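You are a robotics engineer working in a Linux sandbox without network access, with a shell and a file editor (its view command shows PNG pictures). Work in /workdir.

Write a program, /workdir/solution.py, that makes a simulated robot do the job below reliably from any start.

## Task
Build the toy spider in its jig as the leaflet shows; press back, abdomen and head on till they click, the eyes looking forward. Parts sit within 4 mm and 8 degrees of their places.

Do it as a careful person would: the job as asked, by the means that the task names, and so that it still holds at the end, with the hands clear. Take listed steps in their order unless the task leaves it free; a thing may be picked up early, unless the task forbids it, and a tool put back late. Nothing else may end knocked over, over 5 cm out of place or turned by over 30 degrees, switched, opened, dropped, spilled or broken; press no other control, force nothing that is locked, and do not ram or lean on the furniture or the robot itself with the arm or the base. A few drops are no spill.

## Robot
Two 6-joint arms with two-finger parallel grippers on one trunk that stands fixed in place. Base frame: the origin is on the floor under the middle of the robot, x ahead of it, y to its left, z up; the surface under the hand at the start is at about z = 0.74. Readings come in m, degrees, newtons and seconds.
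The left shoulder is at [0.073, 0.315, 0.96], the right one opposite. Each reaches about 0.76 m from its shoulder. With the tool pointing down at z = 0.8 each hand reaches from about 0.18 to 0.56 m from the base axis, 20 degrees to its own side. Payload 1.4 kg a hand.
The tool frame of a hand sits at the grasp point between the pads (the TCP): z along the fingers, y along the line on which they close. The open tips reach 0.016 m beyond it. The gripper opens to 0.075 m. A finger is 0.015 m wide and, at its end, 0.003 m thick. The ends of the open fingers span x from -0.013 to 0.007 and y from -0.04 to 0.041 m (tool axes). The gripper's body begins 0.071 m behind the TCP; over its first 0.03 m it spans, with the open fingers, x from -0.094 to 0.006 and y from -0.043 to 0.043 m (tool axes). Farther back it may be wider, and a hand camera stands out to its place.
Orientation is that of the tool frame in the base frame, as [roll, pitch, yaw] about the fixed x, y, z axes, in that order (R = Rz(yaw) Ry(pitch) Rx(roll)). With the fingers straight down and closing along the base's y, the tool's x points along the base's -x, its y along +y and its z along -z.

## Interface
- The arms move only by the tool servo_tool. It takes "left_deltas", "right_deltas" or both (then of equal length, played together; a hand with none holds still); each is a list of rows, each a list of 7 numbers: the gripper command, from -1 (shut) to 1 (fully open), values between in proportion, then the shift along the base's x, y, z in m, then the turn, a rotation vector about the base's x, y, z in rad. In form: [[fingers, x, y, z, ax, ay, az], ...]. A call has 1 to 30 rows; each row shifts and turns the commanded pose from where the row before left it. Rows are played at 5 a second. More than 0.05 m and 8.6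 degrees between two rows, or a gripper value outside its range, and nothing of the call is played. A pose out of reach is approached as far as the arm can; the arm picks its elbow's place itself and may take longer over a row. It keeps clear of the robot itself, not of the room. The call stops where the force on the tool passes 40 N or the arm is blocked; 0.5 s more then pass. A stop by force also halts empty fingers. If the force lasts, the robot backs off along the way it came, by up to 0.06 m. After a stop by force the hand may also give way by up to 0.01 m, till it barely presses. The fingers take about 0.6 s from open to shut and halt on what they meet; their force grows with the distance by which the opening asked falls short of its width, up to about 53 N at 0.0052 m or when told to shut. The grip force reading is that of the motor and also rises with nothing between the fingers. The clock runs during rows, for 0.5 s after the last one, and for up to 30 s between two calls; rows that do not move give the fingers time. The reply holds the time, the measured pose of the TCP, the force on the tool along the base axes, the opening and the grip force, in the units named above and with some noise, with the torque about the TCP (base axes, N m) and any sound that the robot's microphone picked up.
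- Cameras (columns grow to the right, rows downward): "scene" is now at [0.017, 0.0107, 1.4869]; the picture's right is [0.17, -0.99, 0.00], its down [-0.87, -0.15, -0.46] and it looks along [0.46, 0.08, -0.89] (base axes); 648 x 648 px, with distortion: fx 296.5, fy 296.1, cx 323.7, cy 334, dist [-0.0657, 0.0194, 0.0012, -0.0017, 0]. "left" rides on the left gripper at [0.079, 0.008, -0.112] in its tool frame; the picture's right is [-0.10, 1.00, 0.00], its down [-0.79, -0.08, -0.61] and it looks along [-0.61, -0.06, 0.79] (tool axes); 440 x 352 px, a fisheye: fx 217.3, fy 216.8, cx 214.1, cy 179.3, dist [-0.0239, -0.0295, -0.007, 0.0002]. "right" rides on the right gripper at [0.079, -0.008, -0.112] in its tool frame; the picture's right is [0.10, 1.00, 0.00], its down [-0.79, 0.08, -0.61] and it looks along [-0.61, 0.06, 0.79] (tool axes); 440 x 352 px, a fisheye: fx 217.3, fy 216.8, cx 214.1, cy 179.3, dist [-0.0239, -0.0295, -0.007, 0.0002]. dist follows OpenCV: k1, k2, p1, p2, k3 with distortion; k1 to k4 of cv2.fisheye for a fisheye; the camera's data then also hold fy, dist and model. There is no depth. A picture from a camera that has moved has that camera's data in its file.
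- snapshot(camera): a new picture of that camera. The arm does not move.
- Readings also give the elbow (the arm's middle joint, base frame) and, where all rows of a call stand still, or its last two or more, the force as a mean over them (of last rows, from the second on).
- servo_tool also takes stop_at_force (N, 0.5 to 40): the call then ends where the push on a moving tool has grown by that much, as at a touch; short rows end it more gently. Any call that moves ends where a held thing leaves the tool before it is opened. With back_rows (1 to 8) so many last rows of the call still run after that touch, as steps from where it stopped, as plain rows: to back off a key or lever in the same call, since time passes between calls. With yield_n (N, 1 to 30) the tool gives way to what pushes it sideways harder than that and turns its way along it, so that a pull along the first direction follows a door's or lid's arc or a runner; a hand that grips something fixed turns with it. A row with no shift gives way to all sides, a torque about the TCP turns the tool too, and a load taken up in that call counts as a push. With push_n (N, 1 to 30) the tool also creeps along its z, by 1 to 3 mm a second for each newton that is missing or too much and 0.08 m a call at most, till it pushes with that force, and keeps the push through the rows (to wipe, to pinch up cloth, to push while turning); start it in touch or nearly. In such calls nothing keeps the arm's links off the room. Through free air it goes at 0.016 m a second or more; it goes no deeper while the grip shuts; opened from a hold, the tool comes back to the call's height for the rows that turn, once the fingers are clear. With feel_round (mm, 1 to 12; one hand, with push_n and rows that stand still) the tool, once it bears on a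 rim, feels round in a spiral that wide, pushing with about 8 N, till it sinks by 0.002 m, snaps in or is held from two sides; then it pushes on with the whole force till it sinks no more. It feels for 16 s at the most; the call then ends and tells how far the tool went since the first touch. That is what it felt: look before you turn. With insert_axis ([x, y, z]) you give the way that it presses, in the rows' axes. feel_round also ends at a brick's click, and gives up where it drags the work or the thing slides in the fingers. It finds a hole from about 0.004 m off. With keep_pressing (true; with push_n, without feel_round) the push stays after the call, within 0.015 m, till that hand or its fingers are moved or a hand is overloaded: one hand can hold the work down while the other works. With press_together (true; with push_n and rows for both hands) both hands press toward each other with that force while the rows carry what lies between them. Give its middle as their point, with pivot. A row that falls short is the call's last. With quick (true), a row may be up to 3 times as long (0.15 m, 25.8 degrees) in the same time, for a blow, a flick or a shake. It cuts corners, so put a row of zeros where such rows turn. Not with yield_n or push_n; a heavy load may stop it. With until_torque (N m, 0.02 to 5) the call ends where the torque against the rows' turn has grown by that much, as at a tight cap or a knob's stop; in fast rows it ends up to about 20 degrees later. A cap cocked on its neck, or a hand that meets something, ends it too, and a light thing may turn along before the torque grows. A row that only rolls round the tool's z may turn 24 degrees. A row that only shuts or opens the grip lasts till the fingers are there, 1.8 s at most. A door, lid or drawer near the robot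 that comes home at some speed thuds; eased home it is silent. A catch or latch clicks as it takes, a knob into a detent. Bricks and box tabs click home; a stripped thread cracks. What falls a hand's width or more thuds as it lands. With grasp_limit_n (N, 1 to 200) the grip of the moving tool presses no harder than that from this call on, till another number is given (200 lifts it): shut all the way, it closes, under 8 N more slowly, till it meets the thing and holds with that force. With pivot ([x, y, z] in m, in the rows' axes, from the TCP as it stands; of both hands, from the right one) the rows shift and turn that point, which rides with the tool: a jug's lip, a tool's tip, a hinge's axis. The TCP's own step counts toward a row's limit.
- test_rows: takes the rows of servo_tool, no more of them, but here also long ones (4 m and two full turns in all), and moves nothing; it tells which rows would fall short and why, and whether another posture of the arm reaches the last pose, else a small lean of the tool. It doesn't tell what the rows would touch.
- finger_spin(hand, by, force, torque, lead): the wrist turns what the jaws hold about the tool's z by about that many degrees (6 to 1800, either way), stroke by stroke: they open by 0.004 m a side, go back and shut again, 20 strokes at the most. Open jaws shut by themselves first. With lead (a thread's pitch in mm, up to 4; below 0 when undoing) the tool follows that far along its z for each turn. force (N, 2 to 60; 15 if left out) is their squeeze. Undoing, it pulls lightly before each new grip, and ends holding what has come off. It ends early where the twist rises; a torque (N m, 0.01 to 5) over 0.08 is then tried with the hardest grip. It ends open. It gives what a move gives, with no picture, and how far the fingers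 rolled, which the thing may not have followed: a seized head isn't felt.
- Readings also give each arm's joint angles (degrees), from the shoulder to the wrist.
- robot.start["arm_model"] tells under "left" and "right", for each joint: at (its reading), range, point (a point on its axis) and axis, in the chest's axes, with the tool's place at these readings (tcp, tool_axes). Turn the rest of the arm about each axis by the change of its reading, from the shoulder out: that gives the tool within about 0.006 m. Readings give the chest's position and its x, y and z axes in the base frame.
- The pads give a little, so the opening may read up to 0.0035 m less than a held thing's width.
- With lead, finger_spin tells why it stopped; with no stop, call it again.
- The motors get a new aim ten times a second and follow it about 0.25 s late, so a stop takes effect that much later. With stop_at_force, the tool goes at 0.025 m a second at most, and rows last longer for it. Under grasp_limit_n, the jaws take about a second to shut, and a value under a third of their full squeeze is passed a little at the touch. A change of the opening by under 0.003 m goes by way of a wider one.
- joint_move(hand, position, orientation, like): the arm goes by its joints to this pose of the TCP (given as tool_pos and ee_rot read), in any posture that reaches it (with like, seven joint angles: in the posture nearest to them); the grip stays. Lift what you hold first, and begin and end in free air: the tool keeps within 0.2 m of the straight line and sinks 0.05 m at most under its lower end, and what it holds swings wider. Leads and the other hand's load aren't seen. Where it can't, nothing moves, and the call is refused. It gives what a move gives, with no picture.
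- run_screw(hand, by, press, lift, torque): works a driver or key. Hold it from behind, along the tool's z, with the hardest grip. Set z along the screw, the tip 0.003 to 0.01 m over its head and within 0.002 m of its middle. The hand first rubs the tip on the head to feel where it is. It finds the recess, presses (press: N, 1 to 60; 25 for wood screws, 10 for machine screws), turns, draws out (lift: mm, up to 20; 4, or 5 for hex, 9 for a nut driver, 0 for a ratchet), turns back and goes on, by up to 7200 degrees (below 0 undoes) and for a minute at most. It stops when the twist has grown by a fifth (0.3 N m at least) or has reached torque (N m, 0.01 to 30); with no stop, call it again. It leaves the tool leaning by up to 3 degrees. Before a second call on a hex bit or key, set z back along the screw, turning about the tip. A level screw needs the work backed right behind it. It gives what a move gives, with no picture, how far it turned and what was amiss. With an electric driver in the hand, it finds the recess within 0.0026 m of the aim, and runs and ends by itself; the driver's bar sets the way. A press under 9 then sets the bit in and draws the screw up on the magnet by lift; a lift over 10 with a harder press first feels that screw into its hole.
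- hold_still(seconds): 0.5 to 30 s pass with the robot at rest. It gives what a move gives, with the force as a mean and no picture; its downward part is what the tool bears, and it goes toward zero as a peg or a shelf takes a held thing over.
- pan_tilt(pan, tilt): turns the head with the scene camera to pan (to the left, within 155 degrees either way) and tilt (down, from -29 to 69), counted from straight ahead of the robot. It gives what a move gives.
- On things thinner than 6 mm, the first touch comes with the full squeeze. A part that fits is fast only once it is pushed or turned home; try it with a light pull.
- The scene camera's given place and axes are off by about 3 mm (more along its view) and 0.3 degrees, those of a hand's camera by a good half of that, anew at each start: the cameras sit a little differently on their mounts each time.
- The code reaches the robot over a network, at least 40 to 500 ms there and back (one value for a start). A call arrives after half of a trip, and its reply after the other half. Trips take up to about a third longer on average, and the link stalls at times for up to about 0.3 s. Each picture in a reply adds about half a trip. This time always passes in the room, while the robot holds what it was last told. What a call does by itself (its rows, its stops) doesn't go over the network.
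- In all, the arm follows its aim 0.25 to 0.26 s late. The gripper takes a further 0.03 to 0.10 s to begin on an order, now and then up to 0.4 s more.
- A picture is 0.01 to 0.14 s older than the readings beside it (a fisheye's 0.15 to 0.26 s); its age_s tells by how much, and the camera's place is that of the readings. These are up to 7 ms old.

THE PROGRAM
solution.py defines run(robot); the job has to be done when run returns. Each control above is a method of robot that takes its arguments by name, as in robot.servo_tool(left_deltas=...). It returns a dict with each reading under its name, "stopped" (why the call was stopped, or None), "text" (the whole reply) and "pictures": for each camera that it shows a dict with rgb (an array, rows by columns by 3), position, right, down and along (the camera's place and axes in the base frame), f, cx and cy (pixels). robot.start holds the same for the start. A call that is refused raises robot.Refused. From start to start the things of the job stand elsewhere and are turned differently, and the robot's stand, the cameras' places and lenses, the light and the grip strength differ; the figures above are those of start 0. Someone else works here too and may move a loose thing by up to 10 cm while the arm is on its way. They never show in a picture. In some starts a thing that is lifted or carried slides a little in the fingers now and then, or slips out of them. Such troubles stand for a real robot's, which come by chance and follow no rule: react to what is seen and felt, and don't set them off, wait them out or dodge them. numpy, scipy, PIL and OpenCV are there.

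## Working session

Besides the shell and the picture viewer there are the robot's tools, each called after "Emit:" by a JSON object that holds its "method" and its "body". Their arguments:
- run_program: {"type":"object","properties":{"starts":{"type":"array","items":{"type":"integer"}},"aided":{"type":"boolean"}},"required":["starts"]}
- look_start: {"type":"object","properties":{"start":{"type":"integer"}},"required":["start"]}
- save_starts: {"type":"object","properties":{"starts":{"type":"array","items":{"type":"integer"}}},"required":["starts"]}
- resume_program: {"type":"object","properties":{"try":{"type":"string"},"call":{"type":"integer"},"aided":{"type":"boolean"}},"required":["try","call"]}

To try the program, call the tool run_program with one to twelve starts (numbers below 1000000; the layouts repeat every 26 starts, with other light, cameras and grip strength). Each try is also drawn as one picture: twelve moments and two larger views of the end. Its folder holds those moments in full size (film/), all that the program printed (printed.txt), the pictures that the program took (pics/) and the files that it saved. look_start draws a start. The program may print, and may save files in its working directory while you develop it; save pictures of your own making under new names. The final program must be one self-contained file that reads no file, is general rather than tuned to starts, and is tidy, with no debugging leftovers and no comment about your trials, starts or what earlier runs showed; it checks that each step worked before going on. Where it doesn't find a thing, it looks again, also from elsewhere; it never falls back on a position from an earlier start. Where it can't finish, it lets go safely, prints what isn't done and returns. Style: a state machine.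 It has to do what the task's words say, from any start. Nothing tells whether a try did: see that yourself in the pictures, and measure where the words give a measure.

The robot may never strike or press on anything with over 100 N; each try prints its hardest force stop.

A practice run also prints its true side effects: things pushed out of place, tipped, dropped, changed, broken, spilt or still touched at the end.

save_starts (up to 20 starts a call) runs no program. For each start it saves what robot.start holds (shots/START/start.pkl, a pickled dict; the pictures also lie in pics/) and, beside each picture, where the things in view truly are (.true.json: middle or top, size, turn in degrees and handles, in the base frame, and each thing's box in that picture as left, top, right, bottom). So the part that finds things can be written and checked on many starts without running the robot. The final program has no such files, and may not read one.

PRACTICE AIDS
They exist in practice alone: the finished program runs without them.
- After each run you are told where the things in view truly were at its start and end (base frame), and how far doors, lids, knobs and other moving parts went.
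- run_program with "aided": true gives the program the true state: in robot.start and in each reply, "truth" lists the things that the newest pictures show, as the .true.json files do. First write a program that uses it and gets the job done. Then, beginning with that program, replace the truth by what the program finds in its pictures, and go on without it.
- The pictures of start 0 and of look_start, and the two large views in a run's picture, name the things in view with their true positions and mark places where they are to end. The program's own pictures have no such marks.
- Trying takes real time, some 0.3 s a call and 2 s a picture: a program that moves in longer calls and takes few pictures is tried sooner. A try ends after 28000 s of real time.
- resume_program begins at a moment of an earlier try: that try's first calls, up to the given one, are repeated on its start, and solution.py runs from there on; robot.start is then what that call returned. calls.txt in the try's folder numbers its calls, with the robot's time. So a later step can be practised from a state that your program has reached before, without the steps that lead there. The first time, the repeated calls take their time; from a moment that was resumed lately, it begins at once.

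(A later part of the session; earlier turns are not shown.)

```bash
cd /workdir && ls -la . src runs && cat src/a_geo.py src/b_cam.py src/c_solid.py
```

```text
.:
total 396
drwxr-xr-x  8 agent agent   4096 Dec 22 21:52 .
drwxr-xr-x 22 root  root    4096 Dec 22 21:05 ..
-rw-r--r--  1 agent agent 297240 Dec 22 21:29 cal5.pkl
-rw-r--r--  1 agent agent   1410 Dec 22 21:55 d1.py
-rw-r--r--  1 agent agent   1901 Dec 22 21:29 d2.py
-rw-r--r--  1 agent agent    789 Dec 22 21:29 d3.py
-rw-r--r--  1 agent agent   1695 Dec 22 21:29 d4.py
-rw-r--r--  1 agent agent   2585 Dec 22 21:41 d5.py
-rw-r--r--  1 agent agent   2415 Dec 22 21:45 d6.py
-rw-r--r--  1 agent agent   2595 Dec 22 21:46 d7.py
-rw-r--r--  1 agent agent   1216 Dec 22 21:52 d8.py
-rw-r--r--  1 agent agent   3920 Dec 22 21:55 dev.py
-rw-r--r--  1 agent agent   3162 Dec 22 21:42 legfit.pkl
drwxr-xr-x  2 agent agent   4096 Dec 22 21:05 pics
drwxr-xr-x  8 agent agent   4096 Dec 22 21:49 runs
drwxr-xr-x 28 agent agent   4096 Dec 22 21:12 shots
-rw-r--r--  1 agent agent  22820 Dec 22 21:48 solution.py
drwxr-xr-x  2 agent agent   4096 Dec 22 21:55 src
drwxr-xr-x  3 agent agent   4096 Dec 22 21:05 start0
-rw-r--r--  1 agent agent   1045 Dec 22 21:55 tl.py
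drwxr-xr-x  2 agent agent   4096 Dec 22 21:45 v

runs:
total 32
drwxr-xr-x 8 agent agent 4096 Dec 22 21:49 .
drwxr-xr-x 8 agent agent 4096 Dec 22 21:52 ..
drwxr-xr-x 3 agent agent 4096 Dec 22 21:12 003_start2
drwxr-xr-x 4 agent agent 4096 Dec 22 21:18 004_start7
drwxr-xr-x 4 agent agent 4096 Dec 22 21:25 005_start25
drwxr-xr-x 4 agent agent 4096 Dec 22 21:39 006_start2
drwxr-xr-x 4 agent agent 4096 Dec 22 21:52 007_start5
drwxr-xr-x 4 agent agent 4096 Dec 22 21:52 007_start7

src:
total 68
drwxr-xr-x 2 agent agent 4096 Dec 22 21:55 .
drwxr-xr-x 8 agent agent 4096 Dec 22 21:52 ..
-rw-r--r-- 1 agent agent 1467 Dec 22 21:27 a_geo.py
-rw-r--r-- 1 agent agent 2925 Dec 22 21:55 b_cam.py
-rw-r--r-- 1 agent agent 9997 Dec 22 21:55 c_solid.py
-rw-r--r-- 1 agent agent 3329 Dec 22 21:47 d_kin.py
-rw-r--r-- 1 agent agent 2031 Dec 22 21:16 e1.py
-rw-r--r-- 1 agent agent 1732 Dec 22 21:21 e2.py
-rw-r--r-- 1 agent agent 3472 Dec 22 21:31 e3.py
-rw-r--r-- 1 agent agent 1838 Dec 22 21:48 e4.py
-rw-r--r-- 1 agent agent 4935 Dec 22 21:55 e_shapes.py
-rw-r--r-- 1 agent agent 7140 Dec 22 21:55 f_fit.py
-rw-r--r-- 1 agent agent 3408 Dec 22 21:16 k0.py
import itertools

import cv2
import numpy as np
from scipy.spatial import ConvexHull
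from scipy.spatial.transform import Rotation

MM = 0.001
DEG = np.pi / 180
EX, EY, UP = np.eye(3)
HANDS = ("left", "right")


# ---------------------------------------------------------------- rigid motions

def unit(v):
    v = np.asarray(v, float)
    return v / np.maximum(np.linalg.norm(v, axis=-1, keepdims=True), 1e-12)


def rot(vector):
    return cv2.Rodrigues(np.asarray(vector, float))[0]


def rotvec(R):
    return Rotation.from_matrix(R).as_rotvec()


def pose(R=None, p=(0, 0, 0)):
    T = np.eye(4)
    if R is not None:
        T[:3, :3] = R
    T[:3, 3] = p
    return T


def upright(p, yaw=0.0):
    return pose(rot(UP * yaw), p)


def inv(T):
    return pose(T[:3, :3].T, -T[:3, :3].T @ T[:3, 3])


def apply(T, points):
    return np.asarray(points) @ T[:3, :3].T + T[:3, 3]


def shifted(T, d):
    return pose(T[:3, :3], T[:3, 3] + d)


def nudge(d):
    """The motion with shift d[:3] and rotation vector d[3:]."""
    return pose(rot(d[3:]), d[:3])


def twist(T):
    """The inverse of nudge."""
    return np.r_[T[:3, 3], rotvec(T[:3, :3])]


def heading(v):
    return np.arctan2(v[1], v[0])


def level(angle):
    return np.array([np.cos(angle), np.sin(angle), 0.0])


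def wrap(angle):
    return (angle + np.pi) % (2 * np.pi) - np.pi


def tilt(T):
    return np.arccos(np.clip(T[2, 2], -1, 1))


def norm(v):
    return np.linalg.norm(v, axis=-1)


# ---------------------------------------------------------------- pictures

class Picture:
    """A picture with its lens and the camera's pose.

    `pivot` is the frame about which that pose errs, and `hidden_by` lists the robot's own solids
    in the way; both are given in the camera's frame.
    """

    def __init__(self, data):
        self.rgb = np.asarray(data["rgb"], np.float32)
        self.focal = np.array([data["f"], data.get("fy", data["f"])])
        self.middle = np.array([data["cx"], data["cy"]])
        self.dist = np.asarray(data.get("dist", np.zeros(5)), float)
        self.fisheye = data.get("model") == "fisheye"
        axes = np.c_[data["right"], data["down"], data["along"]]
        self.pose = pose(Rotation.from_matrix(axes).as_matrix(), data["position"])
        self.pivot, self.hidden_by, self.maps = np.eye(4), [], {}

    def project(self, points):
        """Pixels of points that are given in the camera's frame."""
        x, y, z = np.moveaxis(np.asarray(points), -1, 0)
        if self.fisheye:
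            r = np.maximum(np.hypot(x, y), 1e-9)
            t = np.minimum(np.arctan2(r, z), 1.35)
            s = t * np.polyval(np.r_[self.dist[::-1], 1], t * t) / r
            u, v = x * s, y * s
        else:
            k1, k2, p1, p2, k3 = self.dist
            x, y = x / np.maximum(z, 1e-3), y / np.maximum(z, 1e-3)
            r2 = x * x + y * y
            s = 1 + r2 * (k1 + r2 * (k2 + r2 * k3))
            u = x * s + 2 * p1 * x * y + p2 * (r2 + 2 * x * x)
            v = y * s + p1 * (r2 + 2 * y * y) + 2 * p2 * x * y
        return np.stack([u, v], -1) * self.focal + self.middle

    def rays(self, pixels):
        """Unit directions, in the camera's frame, of some pixels."""
        flat = ((np.asarray(pixels, float) - self.middle) / self.focal).reshape(-1, 1, 2)
        undistort = cv2.fisheye.undistortPoints if self.fisheye else cv2.undistortPoints
        xy = undistort(flat, np.eye(3), self.dist)[:, 0]
        return unit(np.c_[xy, np.ones(len(xy))])

    def covers(self, pixels, margin=4):
        rows, cols = self.rgb.shape[:2]
        inside = ((pixels > margin) & (pixels < np.array([cols, rows]) - 1 - margin)).all(-1)
        if self.fisheye:
            inside &= norm((pixels - self.middle) / self.focal) < 1.0 - margin / self.focal[0]
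        return inside

    def tints(self, blur):
        if blur not in self.maps:
            self.maps[blur] = tint(cv2.GaussianBlur(self.rgb, (0, 0), blur))
        return self.maps[blur]

    @staticmethod
    def sample(image, pixels):
        count = pixels.size // 2
        grid = np.zeros((count // 1024 + 1, 1024, 2), np.float32)
        grid.reshape(-1, 2)[:count] = pixels.reshape(-1, 2)
        values = cv2.remap(image, grid, None, cv2.INTER_LINEAR, borderMode=cv2.BORDER_REPLICATE)
        return values.reshape((-1,) + image.shape[2:])[:count].reshape(pixels.shape[:-1] + image.shape[2:])


# ---------------------------------------------------------------- solids and their outlines

TABLE, WOOD, PURPLE, HOLE, ORANGE, BLACK, GREEN, WHITE, ROBOT = range(9)
PALETTE = np.array([(172, 180, 148), (170, 128, 86), (85, 52, 112), (32, 18, 42), (200, 85, 32),
                    (48, 41, 37), (68, 122, 38), (195, 180, 160), (48, 45, 38)], np.float32)


def tint(rgb):
    """Brightness and two hues on a log scale, where light and colour cast only add constants."""
    r, g, b = np.moveaxis(np.log(rgb + 18.0), -1, 0)
    return np.stack([0.2 * (r + g + b), 1.3 * (r - g), 0.8 * (b - g)], -1)


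TINTS = tint(PALETTE)


def ring(radius, z=0.0, n=48):
    a = (np.arange(n) + 0.5) * 2 * np.pi / n
    return np.c_[radius * np.cos(a), radius * np.sin(a), np.full(n, z)]


def box(xs, ys, zs):
    return np.array(list(itertools.product(xs, ys, zs)), float)


def drum(radius, z0, z1, n=48):
    return np.vstack([ring(radius, z0, n), ring(radius, z1, n)])


def ball(radius, z0=None, z1=None, n=16):
    """A ball about the origin, or its slice between two heights."""
    low = np.arcsin(max(-0.995, -1 if z0 is None else z0 / radius))
    high = np.arcsin(min(0.995, 1 if z1 is None else z1 / radius))
    angles = np.linspace(low, high, 2 + int((high - low) * n / (2 * np.pi)))
    return np.vstack([ring(radius * np.cos(a), radius * np.sin(a), n) for a in angles])


def facing(direction):
    """A rotation that takes z into the given direction."""
    axis = np.cross(UP, direction)
    return rot(unit(axis) * np.arctan2(norm(axis), direction[2]))


def rod(a, b, radius):
    a, b = np.asarray(a, float), np.asarray(b, float)
    ends = np.vstack([ball(radius, z1=0), ball(radius, z0=0) + UP * norm(b - a)])
    return ends @ facing(b - a).T + a


class Solid:
    """A union of convex pieces, each (corners in mm, colour), sampled along all their edges."""

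    def __init__(self, pieces, step=1.2):
        self.corners = np.vstack([corners for corners, _ in pieces]) * MM
        self.pieces, rows, first = [], [], 0
        for corners, colour in pieces:
            hull = ConvexHull(corners * MM)
            middle = (hull.min_bound + hull.max_bound) / 2
            planes = hull.equations[np.unique(hull.equations.round(6), axis=0, return_index=True)[1]]
            self.pieces.append((planes, colour, middle, norm(hull.points - middle).max()))
            for face, k in itertools.product(range(len(hull.simplices)), range(3)):
                other = hull.neighbors[face, k]
                n1, n2 = hull.equations[face, :3], hull.equations[other, :3]
                if other > face and n1 @ n2 < 1 - 1e-7:
                    i, j = hull.simplices[face, k - 1], hull.simplices[face, k - 2]
                    length = norm(corners[i] - corners[j])
                    count = int(length / step + 0.75)
                    rows += [(first + i, first + j, (m + 0.5) / count, colour, *n1, *n2) for m in range(count)]
            first += len(corners)
        rows = np.array(rows)
        self.ends, self.share = rows[:, :2].astype(int), rows[:, 2:3]
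        a, b = self.corners[self.ends[:, 0]], self.corners[self.ends[:, 1]]
        self.points, self.tangents = a + self.share * (b - a), unit(b - a)
        self.colours, self.n1, self.n2 = rows[:, 3].astype(int), rows[:, 4:7], rows[:, 7:]
        self.sharp = (self.n1 * self.n2).sum(1) < 0.85

    def edges(self, eye):
        """The samples that may lie on an outline seen from `eye`, and their outward directions."""
        sight = eye - self.points
        front1, front2 = (sight * self.n1).sum(1) > 0, (sight * self.n2).sum(1) > 0
        index = np.flatnonzero((front1 != front2) | (self.sharp & front1))
        sight, mean = unit(sight[index]), self.n1[index] + self.n2[index]
        across = unit(np.cross(self.tangents[index], sight))
        across *= np.sign((across * mean).sum(1, keepdims=True))
        smooth = unit(mean - sight * (mean * sight).sum(1, keepdims=True))
        return index, np.where(self.sharp[index, None], across, smooth)

    def cast(self, eye, rays):
        """Distance and colour of the first piece that each ray meets."""
        depth, colours = np.full(len(rays), np.inf), np.full(len(rays), TABLE)
        for planes, colour, middle, radius in self.pieces:
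            offset = middle - eye
            near = np.flatnonzero(offset @ offset - np.maximum(rays @ offset, 0) ** 2 < radius ** 2)
            if len(near):
                slope = rays[near] @ planes[:, :3].T + 1e-12
                t = -(planes[:, :3] @ eye + planes[:, 3]) / slope
                enter, leave = np.where(slope < 0, t, 0).max(1), np.where(slope > 0, t, np.inf).min(1)
                hit = (enter < leave) & (enter < depth[near])
                depth[near[hit]], colours[near[hit]] = enter[hit], colour
        return depth, colours

    def distance(self, points):
        """A lower bound of each point's distance from the solid, below zero inside it."""
        return np.min([(points @ p[:, :3].T + p[:, 3]).max(1) for p, _, _, _ in self.pieces], axis=0)


def cast(scene, rays):
    """Depth, colour and owner along rays; `scene` lists (solid, pose in the camera's frame)."""
    depth, colour, owner = np.full(len(rays), np.inf), np.full(len(rays), TABLE), np.full(len(rays), -1)
    for number, (solid, T) in enumerate(scene):
        distance, met = solid.cast(inv(T)[:3, 3], rays @ T[:3, :3])
        nearer = distance < depth
        depth[nearer], colour[nearer], owner[nearer] = distance[nearer], met[nearer], number
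    return depth, colour, owner


class Outline:
    """The colour edges that a solid at pose T (camera frame) should show among other solids."""

    def __init__(self, picture, solid, T, others=(), most=500):
        self.picture = picture
        eye = inv(T)[:3, 3]
        index, outward = solid.edges(eye)
        seen = np.flatnonzero(picture.covers(picture.project(apply(T, solid.points[index]))))
        seen = seen[np.linspace(0, len(seen) - 1, min(len(seen), 2 * most)).astype(int)]
        index, outward = index[seen], outward[seen]
        points = solid.points[index]
        outward = outward * (norm(points - eye) / picture.focal[0])[:, None]
        probes = np.vstack([points + k * outward for k in (-2.0, -0.5, 0.5, 3.0)])
        _, colour, owner = cast([(solid, T), *others], unit(apply(T, probes)))
        colour, owner = colour.reshape(4, -1), owner.reshape(4, -1)
        good = (colour[0] == colour[1]) & (colour[2] == colour[3]) & (colour[1] != colour[2])
        good &= (owner[1] == 0) & (colour[2] != ROBOT)
        good &= (colour[1] == solid.colours[index]) | ((owner[2] == 0) & (colour[2] == solid.colours[index]))
        step = TINTS[colour[1]] - TINTS[colour[2]]
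        good &= norm(step) > 0.2
        self.index, self.points, self.outward, self.step = index[good], points[good], outward[good], step[good]

    def __len__(self):
        return len(self.points)

    def normals(self, T):
        points = apply(T, self.points)
        along = np.cross(unit(points), self.outward @ T[:3, :3].T)
        tangent = unit(self.picture.project(points + along) - self.picture.project(points))
        return np.c_[tangent[:, 1], -tangent[:, 0]]

    def likeness(self, change):
        """How well changes of tint across the edges (samples x places x 3) suit the expected ones."""
        size = norm(self.step)[:, None]
        along = np.maximum((change * self.step[:, None]).sum(-1) / size, 0)
        return np.minimum(along / (0.7 * size), 1) * (along / (norm(change) + 1e-6)) ** 2

    def scores(self, poses, blur=1.5):
        """Mean likeness of the outline at each of many poses near its own."""
        if len(self) == 0:
            return np.zeros(len(poses))
        image, results = self.picture.tints(blur), []
        for chunk in np.array_split(np.asarray(poses), 1 + len(poses) * len(self) // 200000):
            spots = []
            for side in (-1, 1):
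                points = self.points + side * (1 + 0.8 * blur) * self.outward
                points = (chunk[:, :3, :3] @ points.T).transpose(2, 0, 1) + chunk[:, :3, 3]
                spots.append(self.picture.sample(image, self.picture.project(points)))
            results.append(self.likeness(spots[0] - spots[1]).sum(0) / (len(self) + 3))
        return np.concatenate(results)

    def match(self, T, reach):
        """Seek each edge within `reach` pixels of where pose T puts it."""
        uv, self.normal = self.picture.project(apply(T, self.points)), self.normals(T)
        if len(self) == 0:
            self.found, self.weight = uv, np.zeros(0)
            return
        offsets = np.arange(-int(2 * reach) - 6, int(2 * reach) + 7) * 0.5
        line = uv[:, None] + offsets[:, None] * self.normal[:, None]
        side = 0.6 * self.normal[:, None, ::-1] * (1, -1)
        profile = sum(self.picture.sample(self.picture.rgb, line + k * side) for k in (-1, 0, 1)) / 3
        tints, offsets = tint(profile), offsets[3:-3]
        like = self.likeness(tints[:, :-6] - tints[:, 6:])
        slope = norm(profile[:, 1:-5] - profile[:, 5:-1])
        before, here, after = slope[:, :-2], slope[:, 1:-1], slope[:, 2:]
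        like, offsets = like[:, 1:-1] * ((here >= before) & (here > after)), offsets[1:-1]
        best = (like * np.sqrt(here) * np.exp(-0.5 * (offsets / (reach + 0.5)) ** 2)).argmax(1)
        pick = np.arange(len(best)), best
        bend = np.maximum(2 * here[pick] - before[pick] - after[pick], 1e-6)
        offset = offsets[best] + np.clip(0.25 * (after[pick] - before[pick]) / bend, -0.5, 0.5)
        self.found = uv + offset[:, None] * self.normal
        self.weight = np.clip((like[pick] - 0.12) / 0.3, 0, 1)

    def misses(self, T):
        return ((self.picture.project(apply(T, self.points)) - self.found) * self.normal).sum(1)

    def hits(self, T):
        """How many samples were found where pose T puts them."""
        return np.count_nonzero((np.abs(self.misses(T)) < 1.0) & (self.weight > 0.2))
```

```bash
cd /workdir && cat src/d_kin.py src/e_shapes.py src/f_fit.py
```

```text
# ---------------------------------------------------------------- the arm's geometry

class Kinematics:
    """One arm: a turning base, three parallel joints, then two wrist joints whose axes meet."""

    def __init__(self, start, hand):
        model = start["arm_model"][hand]
        chest = pose(np.array(start["chest axes"]).T, start["chest position"])
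        self.used = [i for i, (low, high) in enumerate(model["range"]) if high > low]
        self.rest = np.array(model["at"])[self.used] * DEG
        self.limits = np.array(model["range"])[self.used] * DEG
        self.points = apply(chest, np.array(model["point"])[self.used])
        self.axes = unit(np.array(model["axis"])[self.used] @ chest[:3, :3].T)
        self.tool = chest @ pose(np.array(model["tool_axes"]).T, model["tcp"])
        self.tool[:3, :3] = rot(rotvec(self.tool[:3, :3]))
        p = self.points
        wrist = p[5] + self.axes[5] * ((p[4] - p[5]) @ self.axes[5])
        self.base, self.wrist = p[0], apply(inv(self.tool), wrist)
        self.shoulder = complex(norm((p[1] - p[0])[:2]), p[1, 2] - p[0, 2])
        self.links = norm(p[2] - p[1]), norm(p[3] - p[2]), norm(wrist - p[3])
        self.zero = self.angles(self.tool[None])[0][0]
        self.signs = np.sign(wrap(self.angles(self.forward(self.rest + 0.01)[0][None])[0][0] - self.zero))

    def forward(self, q):
        """The tool's pose, its Jacobian and the places of the joints."""
        T, axes, points = np.eye(4), [], []
        for axis, point, turn in zip(self.axes, self.points, q - self.rest):
            axes.append(T[:3, :3] @ axis)
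            points.append(apply(T, point))
            R = rot(axis * turn)
            T = T @ pose(R, point - R @ point)
        T = T @ self.tool
        return T, np.c_[np.cross(axes, T[:3, 3] - points), axes].T, np.array(points)

    def angles(self, poses):
        wrist = poses[:, :3, :3] @ self.wrist + poses[:, :3, 3] - self.base
        out = unit(wrist * (1, 1, 0))
        side = np.cross(UP, out)
        x, y, z = np.moveaxis(poses[:, :3, :3], -1, 0)
        pitch = np.arctan2(z[:, 2], (z * out).sum(1))
        a, b, c = self.links
        span = (wrist * out).sum(1) + 1j * wrist[:, 2] - c * np.exp(1j * pitch) - self.shoulder
        elbow = np.arccos(np.clip((np.abs(span) ** 2 - a * a - b * b) / (2 * a * b), -1, 1))
        upper = np.angle(span) + np.arctan2(b * np.sin(elbow), a + b * np.cos(elbow))
        return np.c_[heading(out.T), upper, elbow, pitch - upper + elbow, np.arcsin((z * side).sum(1).clip(-1, 1)),
                     np.arctan2((x * side).sum(1), (y * side).sum(1))], a + b - np.abs(span)

    def inverse(self, poses):
        """Joint angles for one pose or many."""
        poses = np.asarray(poses)
        q = self.rest + self.signs * (self.angles(poses.reshape(-1, 4, 4))[0] - self.zero)
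        middle = self.limits.mean(1)
        return (middle + wrap(q - middle)).reshape(poses.shape[:-2] + (6,))

    def margin(self, poses):
        """How far inside its reach each pose lies: degrees to a joint's end, or half the mm to full stretch."""
        poses = np.asarray(poses).reshape(-1, 4, 4)
        q = self.inverse(poses)
        ends = np.minimum(q - self.limits[:, 0], self.limits[:, 1] - q).min(1) / DEG
        return np.minimum(ends, self.angles(poses)[1] / (2 * MM))


# ---------------------------------------------------------------- the shapes of the kit and the hand (mm)

TABLE_Z = 0.74
TAB = np.array([4.0, 3.0, 12.0]) * MM           # a leg's tab: half its length, half its width, its depth
KNEE_RADIUS = 7 * MM


def lathe(profile, n=48):
    return np.vstack([ring(radius, z, n) for radius, z in profile])


class Shape:
    """A kind of thing. `heart` is the point by which it is sought and held, `width` its width there."""

    def __init__(self, name, pieces, colour=ROBOT, heart=(0, 0, 0), width=0, step=1.2, round_=False):
        self.name, self.solid, self.colour, self.round = name, Solid(pieces, step), colour, round_
        self.heart, self.width = np.array(heart) * MM, width * MM
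        cells = np.unique((self.solid.points / (3 * MM)).round(), axis=0, return_index=True)[1]
        self.cloud = self.solid.points[cells]


def leg_shape(name, colour, knee, ankle, foot):
    """A leg in the x-z plane; the origin is where its tab meets the hip plate."""
    knee, ankle, foot = (np.array([x, 0, z]) for x, z in (knee, ankle, foot))
    pieces = [box((-4, 14), (-3.05, 3.05), (0, 5)), box((-4, 4), (-3, 3), (-12, 1)),
              rod((13.2, 0, 1.8), knee, 2.9), drum(6.95, -5.9, 5.9, 24)[:, (0, 2, 1)] + knee,
              rod(knee, ankle, 2.9), ball(3.85) + ankle, rod(ankle, foot, 2.6)]
    return Shape(name, [(piece, colour) for piece in pieces], colour, knee, 14, 1.0)


def head_shape():
    """The eyes look along x."""
    pieces = [(ball(17, z0=-16, n=48), GREEN)]
    for side in (-1, 1):
        R = rot(UP * side * 24.4 * DEG) @ rot(EY * 65.5 * DEG)
        pieces += [(lathe([(5.4, 16.1), (5.3, 17.2), (4.0, 18.4)], 24) @ R.T, WHITE),
                   (lathe([(2.3, 18.4), (2.0, 19.2)], 16) @ R.T, BLACK)]
    return Shape("head", [(piece + (0, 0, 16), colour) for piece, colour in pieces], GREEN, (0, 0, 16), 34, 0.8)


def abdomen_shape():
    bands = (-23, -8.8, -4.8, 2.2, 6.3, 13.2, 16.9, 25)
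    pieces = [(ball(25, low, high, 48) + (0, 0, 23), (ORANGE, BLACK)[i % 2])
              for i, (low, high) in enumerate(zip(bands, bands[1:]))]
    return Shape("abdomen", pieces, ORANGE, (0, 0, 23), 50, round_=True)


def finger_shape(side):
    """The gripping face lies at y = 0."""
    levels = [box((back, front), (side * 0.7, side * thick), (z,)) for z, back, front, thick in (
        (16, -5.9, 2.9, 2), (13, -10.4, 5.6, 2.6), (-5, -24.4, 4.7, 6.2), (-22, -37, 4.7, 11.7),
        (-42, -60, 4.7, 20.3), (-62, -60, 4.7, 28))]
    return Shape("finger", [(np.vstack(part), ROBOT) for part in (levels[:3], levels[2:4], levels[3:])], step=1.5)


SOCKETS = {angle: upright(level(angle * DEG) * 23 * MM + UP * 21.8 * MM, angle * DEG)
           for angle in (75, 105, -75, -105, 45, 135, -45, -135)}
PEGS = {"back": upright((0, 0, 28 * MM)), "abdomen": upright((60 * MM, 0, 18 * MM)),
        "head": upright((-53 * MM, 0, 18 * MM), np.pi)}
PEG_HEIGHTS = {"back": 10 * MM, "abdomen": 8 * MM, "head": 8 * MM}
SLOTS = [upright(np.array([-40.3, y, 22]) * MM) for y in (69, 23, -23, -69)]

SHORT_LEG = leg_shape("short leg", ORANGE, (32.8, 35.8), (60.0, 15.7), (72.1, -13.4))
LONG_LEG = leg_shape("long leg", BLACK, (40.0, 39.7), (73.2, 15.7), (87.9, -13.2))
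BACK = Shape("back", [(lathe([(28, 0), (28, 8.8), (25.4, 14), (18.9, 20), (9.2, 24)], 64), BLACK)],
             BLACK, (0, 0, 7), 56, round_=True)
ABDOMEN, HEAD = abdomen_shape(), head_shape()
BELLY = Shape("belly", [(piece, PURPLE) for piece in (
    drum(32, 6, 21.8, 96), box((-64.7, 71.1), (-11.6, 11.6), (6, 17.3)), drum(12, 20, 28), drum(3.9, 20, 38, 16),
    drum(3.9, 10, 26, 16) + (-53, 0, 0), drum(3.9, 10, 26, 16) + (60, 0, 0))]
    + [(apply(T, box((-4.43, 4.43), (-3.42, 3.42), (-0.02, 0.02)) * MM) / MM, HOLE) for T in SOCKETS.values()],
    PURPLE, (0, 0, 22))
JIG = Shape("jig", [(piece, WOOD) for piece in (
    box((-104.3, 104.3), (-111.3, 111.3), (0, 6)), box((-71, -64.5), (-11, 11), (6, 12)),
    *(box(xs, (side * 11.5, side * 17.5), (6, 12)) for xs in ((-62, -44), (46, 66)) for side in (-1, 1)))],
    WOOD, step=4)
RACK = Shape("rack", [(box((-60, 60), (-92, 92), (0, 5.1)), WOOD), (np.vstack(
    [drum(4, 0, 22, 16) + (x, y, 0) for x in (-53, -27.4) for y in (-85.8, 85.8)]), WOOD)], WOOD, (0, 0, 5), step=3)
FINGERS = {side: finger_shape(side) for side in (-1, 1)}
PALM = Shape("palm", [(piece, ROBOT) for piece in (
    box((-62, 7), (-40, 40), (-56, -72)), box((-94, 7), (-48, 48), (-68, -104)),
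    drum(34, -205, -100, 12) + (-44.5, 0, 0))], step=8)
CAMERA = Shape("camera", [(box((-14, 14), (-22, 22), (-28, -3)) @ rot(-37.6 * DEG * EY).T + (79, 0, -112.6), ROBOT),
                          (rod((-15, 0, -135), (85, 0, -130), 9), ROBOT)], step=8)


class Thing:
    """A shape at a pose in the room."""

    def __init__(self, shape, T):
        self.shape, self.pose = shape, T

    @property
    def heart(self):
        return apply(self.pose, self.shape.heart)


# ---------------------------------------------------------------- finding things in pictures

def spread(shift, turn):
    """Standard deviations of a pose, from mm and degrees (one number or one for each axis)."""
    return np.maximum(np.r_[np.broadcast_to(shift, 3) * MM, np.broadcast_to(turn, 3) * DEG], 1e-7)


FIXED = spread(0, 0)
EDGE_NOISE = 0.8    # pixels; generous, since neighbouring samples err alike


def outline_of(picture, thing, scene, most=500):
    to_camera = inv(picture.pose)
    others = [(t.shape.solid, to_camera @ t.pose) for t in scene if t is not thing] + picture.hidden_by
    return Outline(picture, thing.shape.solid, to_camera @ thing.pose, others, most)


def adjust(views, things, scene, reaches=(3, 1.5, 1.5)):
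    """Move cameras and things till the things' outlines lie on the edges in the pictures.

    `views` and `things` map each picture and thing to the spread of its present pose; the rest of
    `scene` only hides them. Returns, for each thing, the share of its outline that was found.
    """
    movers = {**views, **things}
    first = {m: m.pose for m in movers}
    pivots = {m: m.pivot if m in views else pose(p=m.shape.heart) for m in movers}
    columns = {m: np.arange(6) + 6 * i for i, m in enumerate(movers)}
    prior = np.concatenate(list(movers.values())) ** -2
    scene = list(things) + [t for t in scene if t not in things]
    for reach in reaches:
        outlines = {(v, t): outline_of(v, t, scene) for v in views for t in things}
        for (view, thing), outline in outlines.items():
            outline.match(inv(view.pose) @ thing.pose, reach)
        for _ in range(4):
            gone = np.concatenate([twist(inv(first[m] @ pivots[m]) @ m.pose @ pivots[m]) for m in movers])
            H, g = np.diag(prior), prior * gone
            for (view, thing), outline in outlines.items():
                T = inv(view.pose) @ thing.pose
                misses, points = outline.misses(T), apply(T, outline.points)
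                slope = np.stack([outline.misses(shifted(T, 1e-5 * e)) - misses for e in np.eye(3)], 1) / 1e-5
                J = np.hstack([sign * np.c_[slope @ F[:3, :3], np.cross(points - F[:3, 3], slope) @ F[:3, :3]]
                               for sign, F in ((-1, pivots[view]), (1, T @ pivots[thing]))])
                weight = outline.weight / (1 + (3 * misses / reach) ** 2) / EDGE_NOISE ** 2
                both = np.r_[columns[view], columns[thing]]
                H[np.ix_(both, both)] += J.T @ (J * weight[:, None])
                g[both] += J.T @ (weight * misses)
            step = -np.linalg.solve(H, g)
            for m in movers:
                m.pose = m.pose @ pivots[m] @ nudge(step[columns[m]]) @ inv(pivots[m])
    trace(outlines)  # dbg
    return {t: sum(outlines[v, t].hits(inv(v.pose) @ t.pose) for v in views)
            / (5 + sum(len(outlines[v, t]) for v in views)) for t in things}


def rate(picture, things, scene, motions, blur=1.5, most=60):
    """How well the things would suit the picture after each of many small motions in the room."""
    to_camera = inv(picture.pose)
    scene = list(things) + [t for t in scene if t not in things]
    return np.mean([outline_of(picture, t, scene, most).scores(to_camera @ motions @ t.pose, blur) for t in things], 0)


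def steps(span, step):
    return np.arange(-int(span / step), int(span / step) + 1) * step


def motions_about(point, turns, shifts):
    """Every combination of a turn (rotation vectors) about a point and a shift."""
    R = Rotation.from_rotvec(np.reshape(turns, (-1, 3))).as_matrix()
    shifts = np.reshape(shifts, (-1, 3))
    motions = np.tile(np.eye(4), (len(R), len(shifts), 1, 1))
    motions[..., :3, :3] = R[:, None]
    motions[..., :3, 3] = (point - R @ point)[:, None] + shifts
    return motions.reshape(-1, 4, 4)


def slides(point, span, step, turn=0.0, turn_step=1.0):
    """Motions on the table: shifts in mm, and turns in degrees about a point."""
    along = steps(span, step) * MM
    return motions_about(point, np.outer(steps(turn, turn_step) * DEG, UP), box(along, along, (0,)))


def snap_to(picture, things, scene, motions, blur=1.5):
    """Give the things whichever of the motions suits the picture best."""
    scores = rate(picture, things, scene, motions, blur)
    for thing in things:
        thing.pose = motions[scores.argmax()] @ thing.pose
    return scores.max()


def table_tint(picture):
    """The tint of the table cloth, which covers most of the ground before the robot."""
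    spots = picture.project(apply(inv(picture.pose), box(steps(0.2, 0.02) + 0.45, steps(0.4, 0.02), (TABLE_Z,))))
    return np.median(picture.sample(picture.tints(1.0), spots[picture.covers(spots)]), axis=0)


def looks(picture, colour):
    """A generous mask of the pixels that may have this colour."""
    light, red, blue = np.moveaxis(picture.tints(1.0) - table_tint(picture), -1, 0)
    return {WOOD: (red > 0.13) & (blue < 0.05), PURPLE: (red > 0.15) & (blue > 0.25), BLACK: light < -0.25,
            ORANGE: (red > 0.4) & (blue < 0.05), GREEN: (red < -0.15) & (blue < -0.12)}[colour]


def sweep(picture, members, scene, step, turn_step, patch, keep=4, blur=1.5):
    """Seek a rigid group anywhere on the table. `members` lists (shape, pose) about a point on the table.

    Only places are tried where the first shape's colour fills a patch (mm) about its heart.
    Returns the best few different poses of the group.
    """
    shape, T = members[0]
    heart = apply(T, shape.heart)
    places = box(steps(0.36, step * MM) + 0.5, steps(0.7, step * MM), (TABLE_Z + heart[2],))
    to_camera = inv(picture.pose)
    spots = picture.project(apply(to_camera, places[:, None] + np.vstack([ring(0, n=2), ring(patch * MM, n=6)])))
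    filled = picture.sample(looks(picture, shape.colour).astype(np.float32), spots) * picture.covers(spots)
    places = places[filled.mean(1) > 0.6]
    if len(places):
        known = [(t.shape.solid, to_camera @ t.pose) for t in scene] + picture.hidden_by
        depth, colour, _ = cast(known, unit(apply(to_camera, places)))
        places = places[(depth > norm(apply(to_camera, places))) & (colour != shape.colour)]
    tiles = np.floor(places[:, :2] / 0.15) @ (1, 100)
    found = []
    for tile in np.unique(tiles):
        here = places[tiles == tile]
        middle = here.mean(0)
        for yaw in np.arange(0, 360, 360 if turn_step >= 360 else 5 * turn_step) * DEG:
            frame = upright(middle, yaw) @ pose(p=-heart)
            turns = np.outer(steps(0 if turn_step >= 360 else 2, 1) * turn_step * DEG, UP)
            motions = motions_about(middle, turns, here - middle)
            scores = rate(picture, [Thing(s, frame @ T) for s, T in members], scene, motions, blur, 40)
            found += [(scores[i], motions[i] @ frame) for i in np.argsort(-scores)[:40]]
    best = []
    for _, frame in sorted(found, key=lambda item: -item[0]):
        if len(best) < keep and all(norm(apply(frame, heart) - apply(b, heart)) > 0.025
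                                    or frame[:3, 0] @ b[:3, 0] < 0.8 for b in best):
            best.append(frame)
    return best
```

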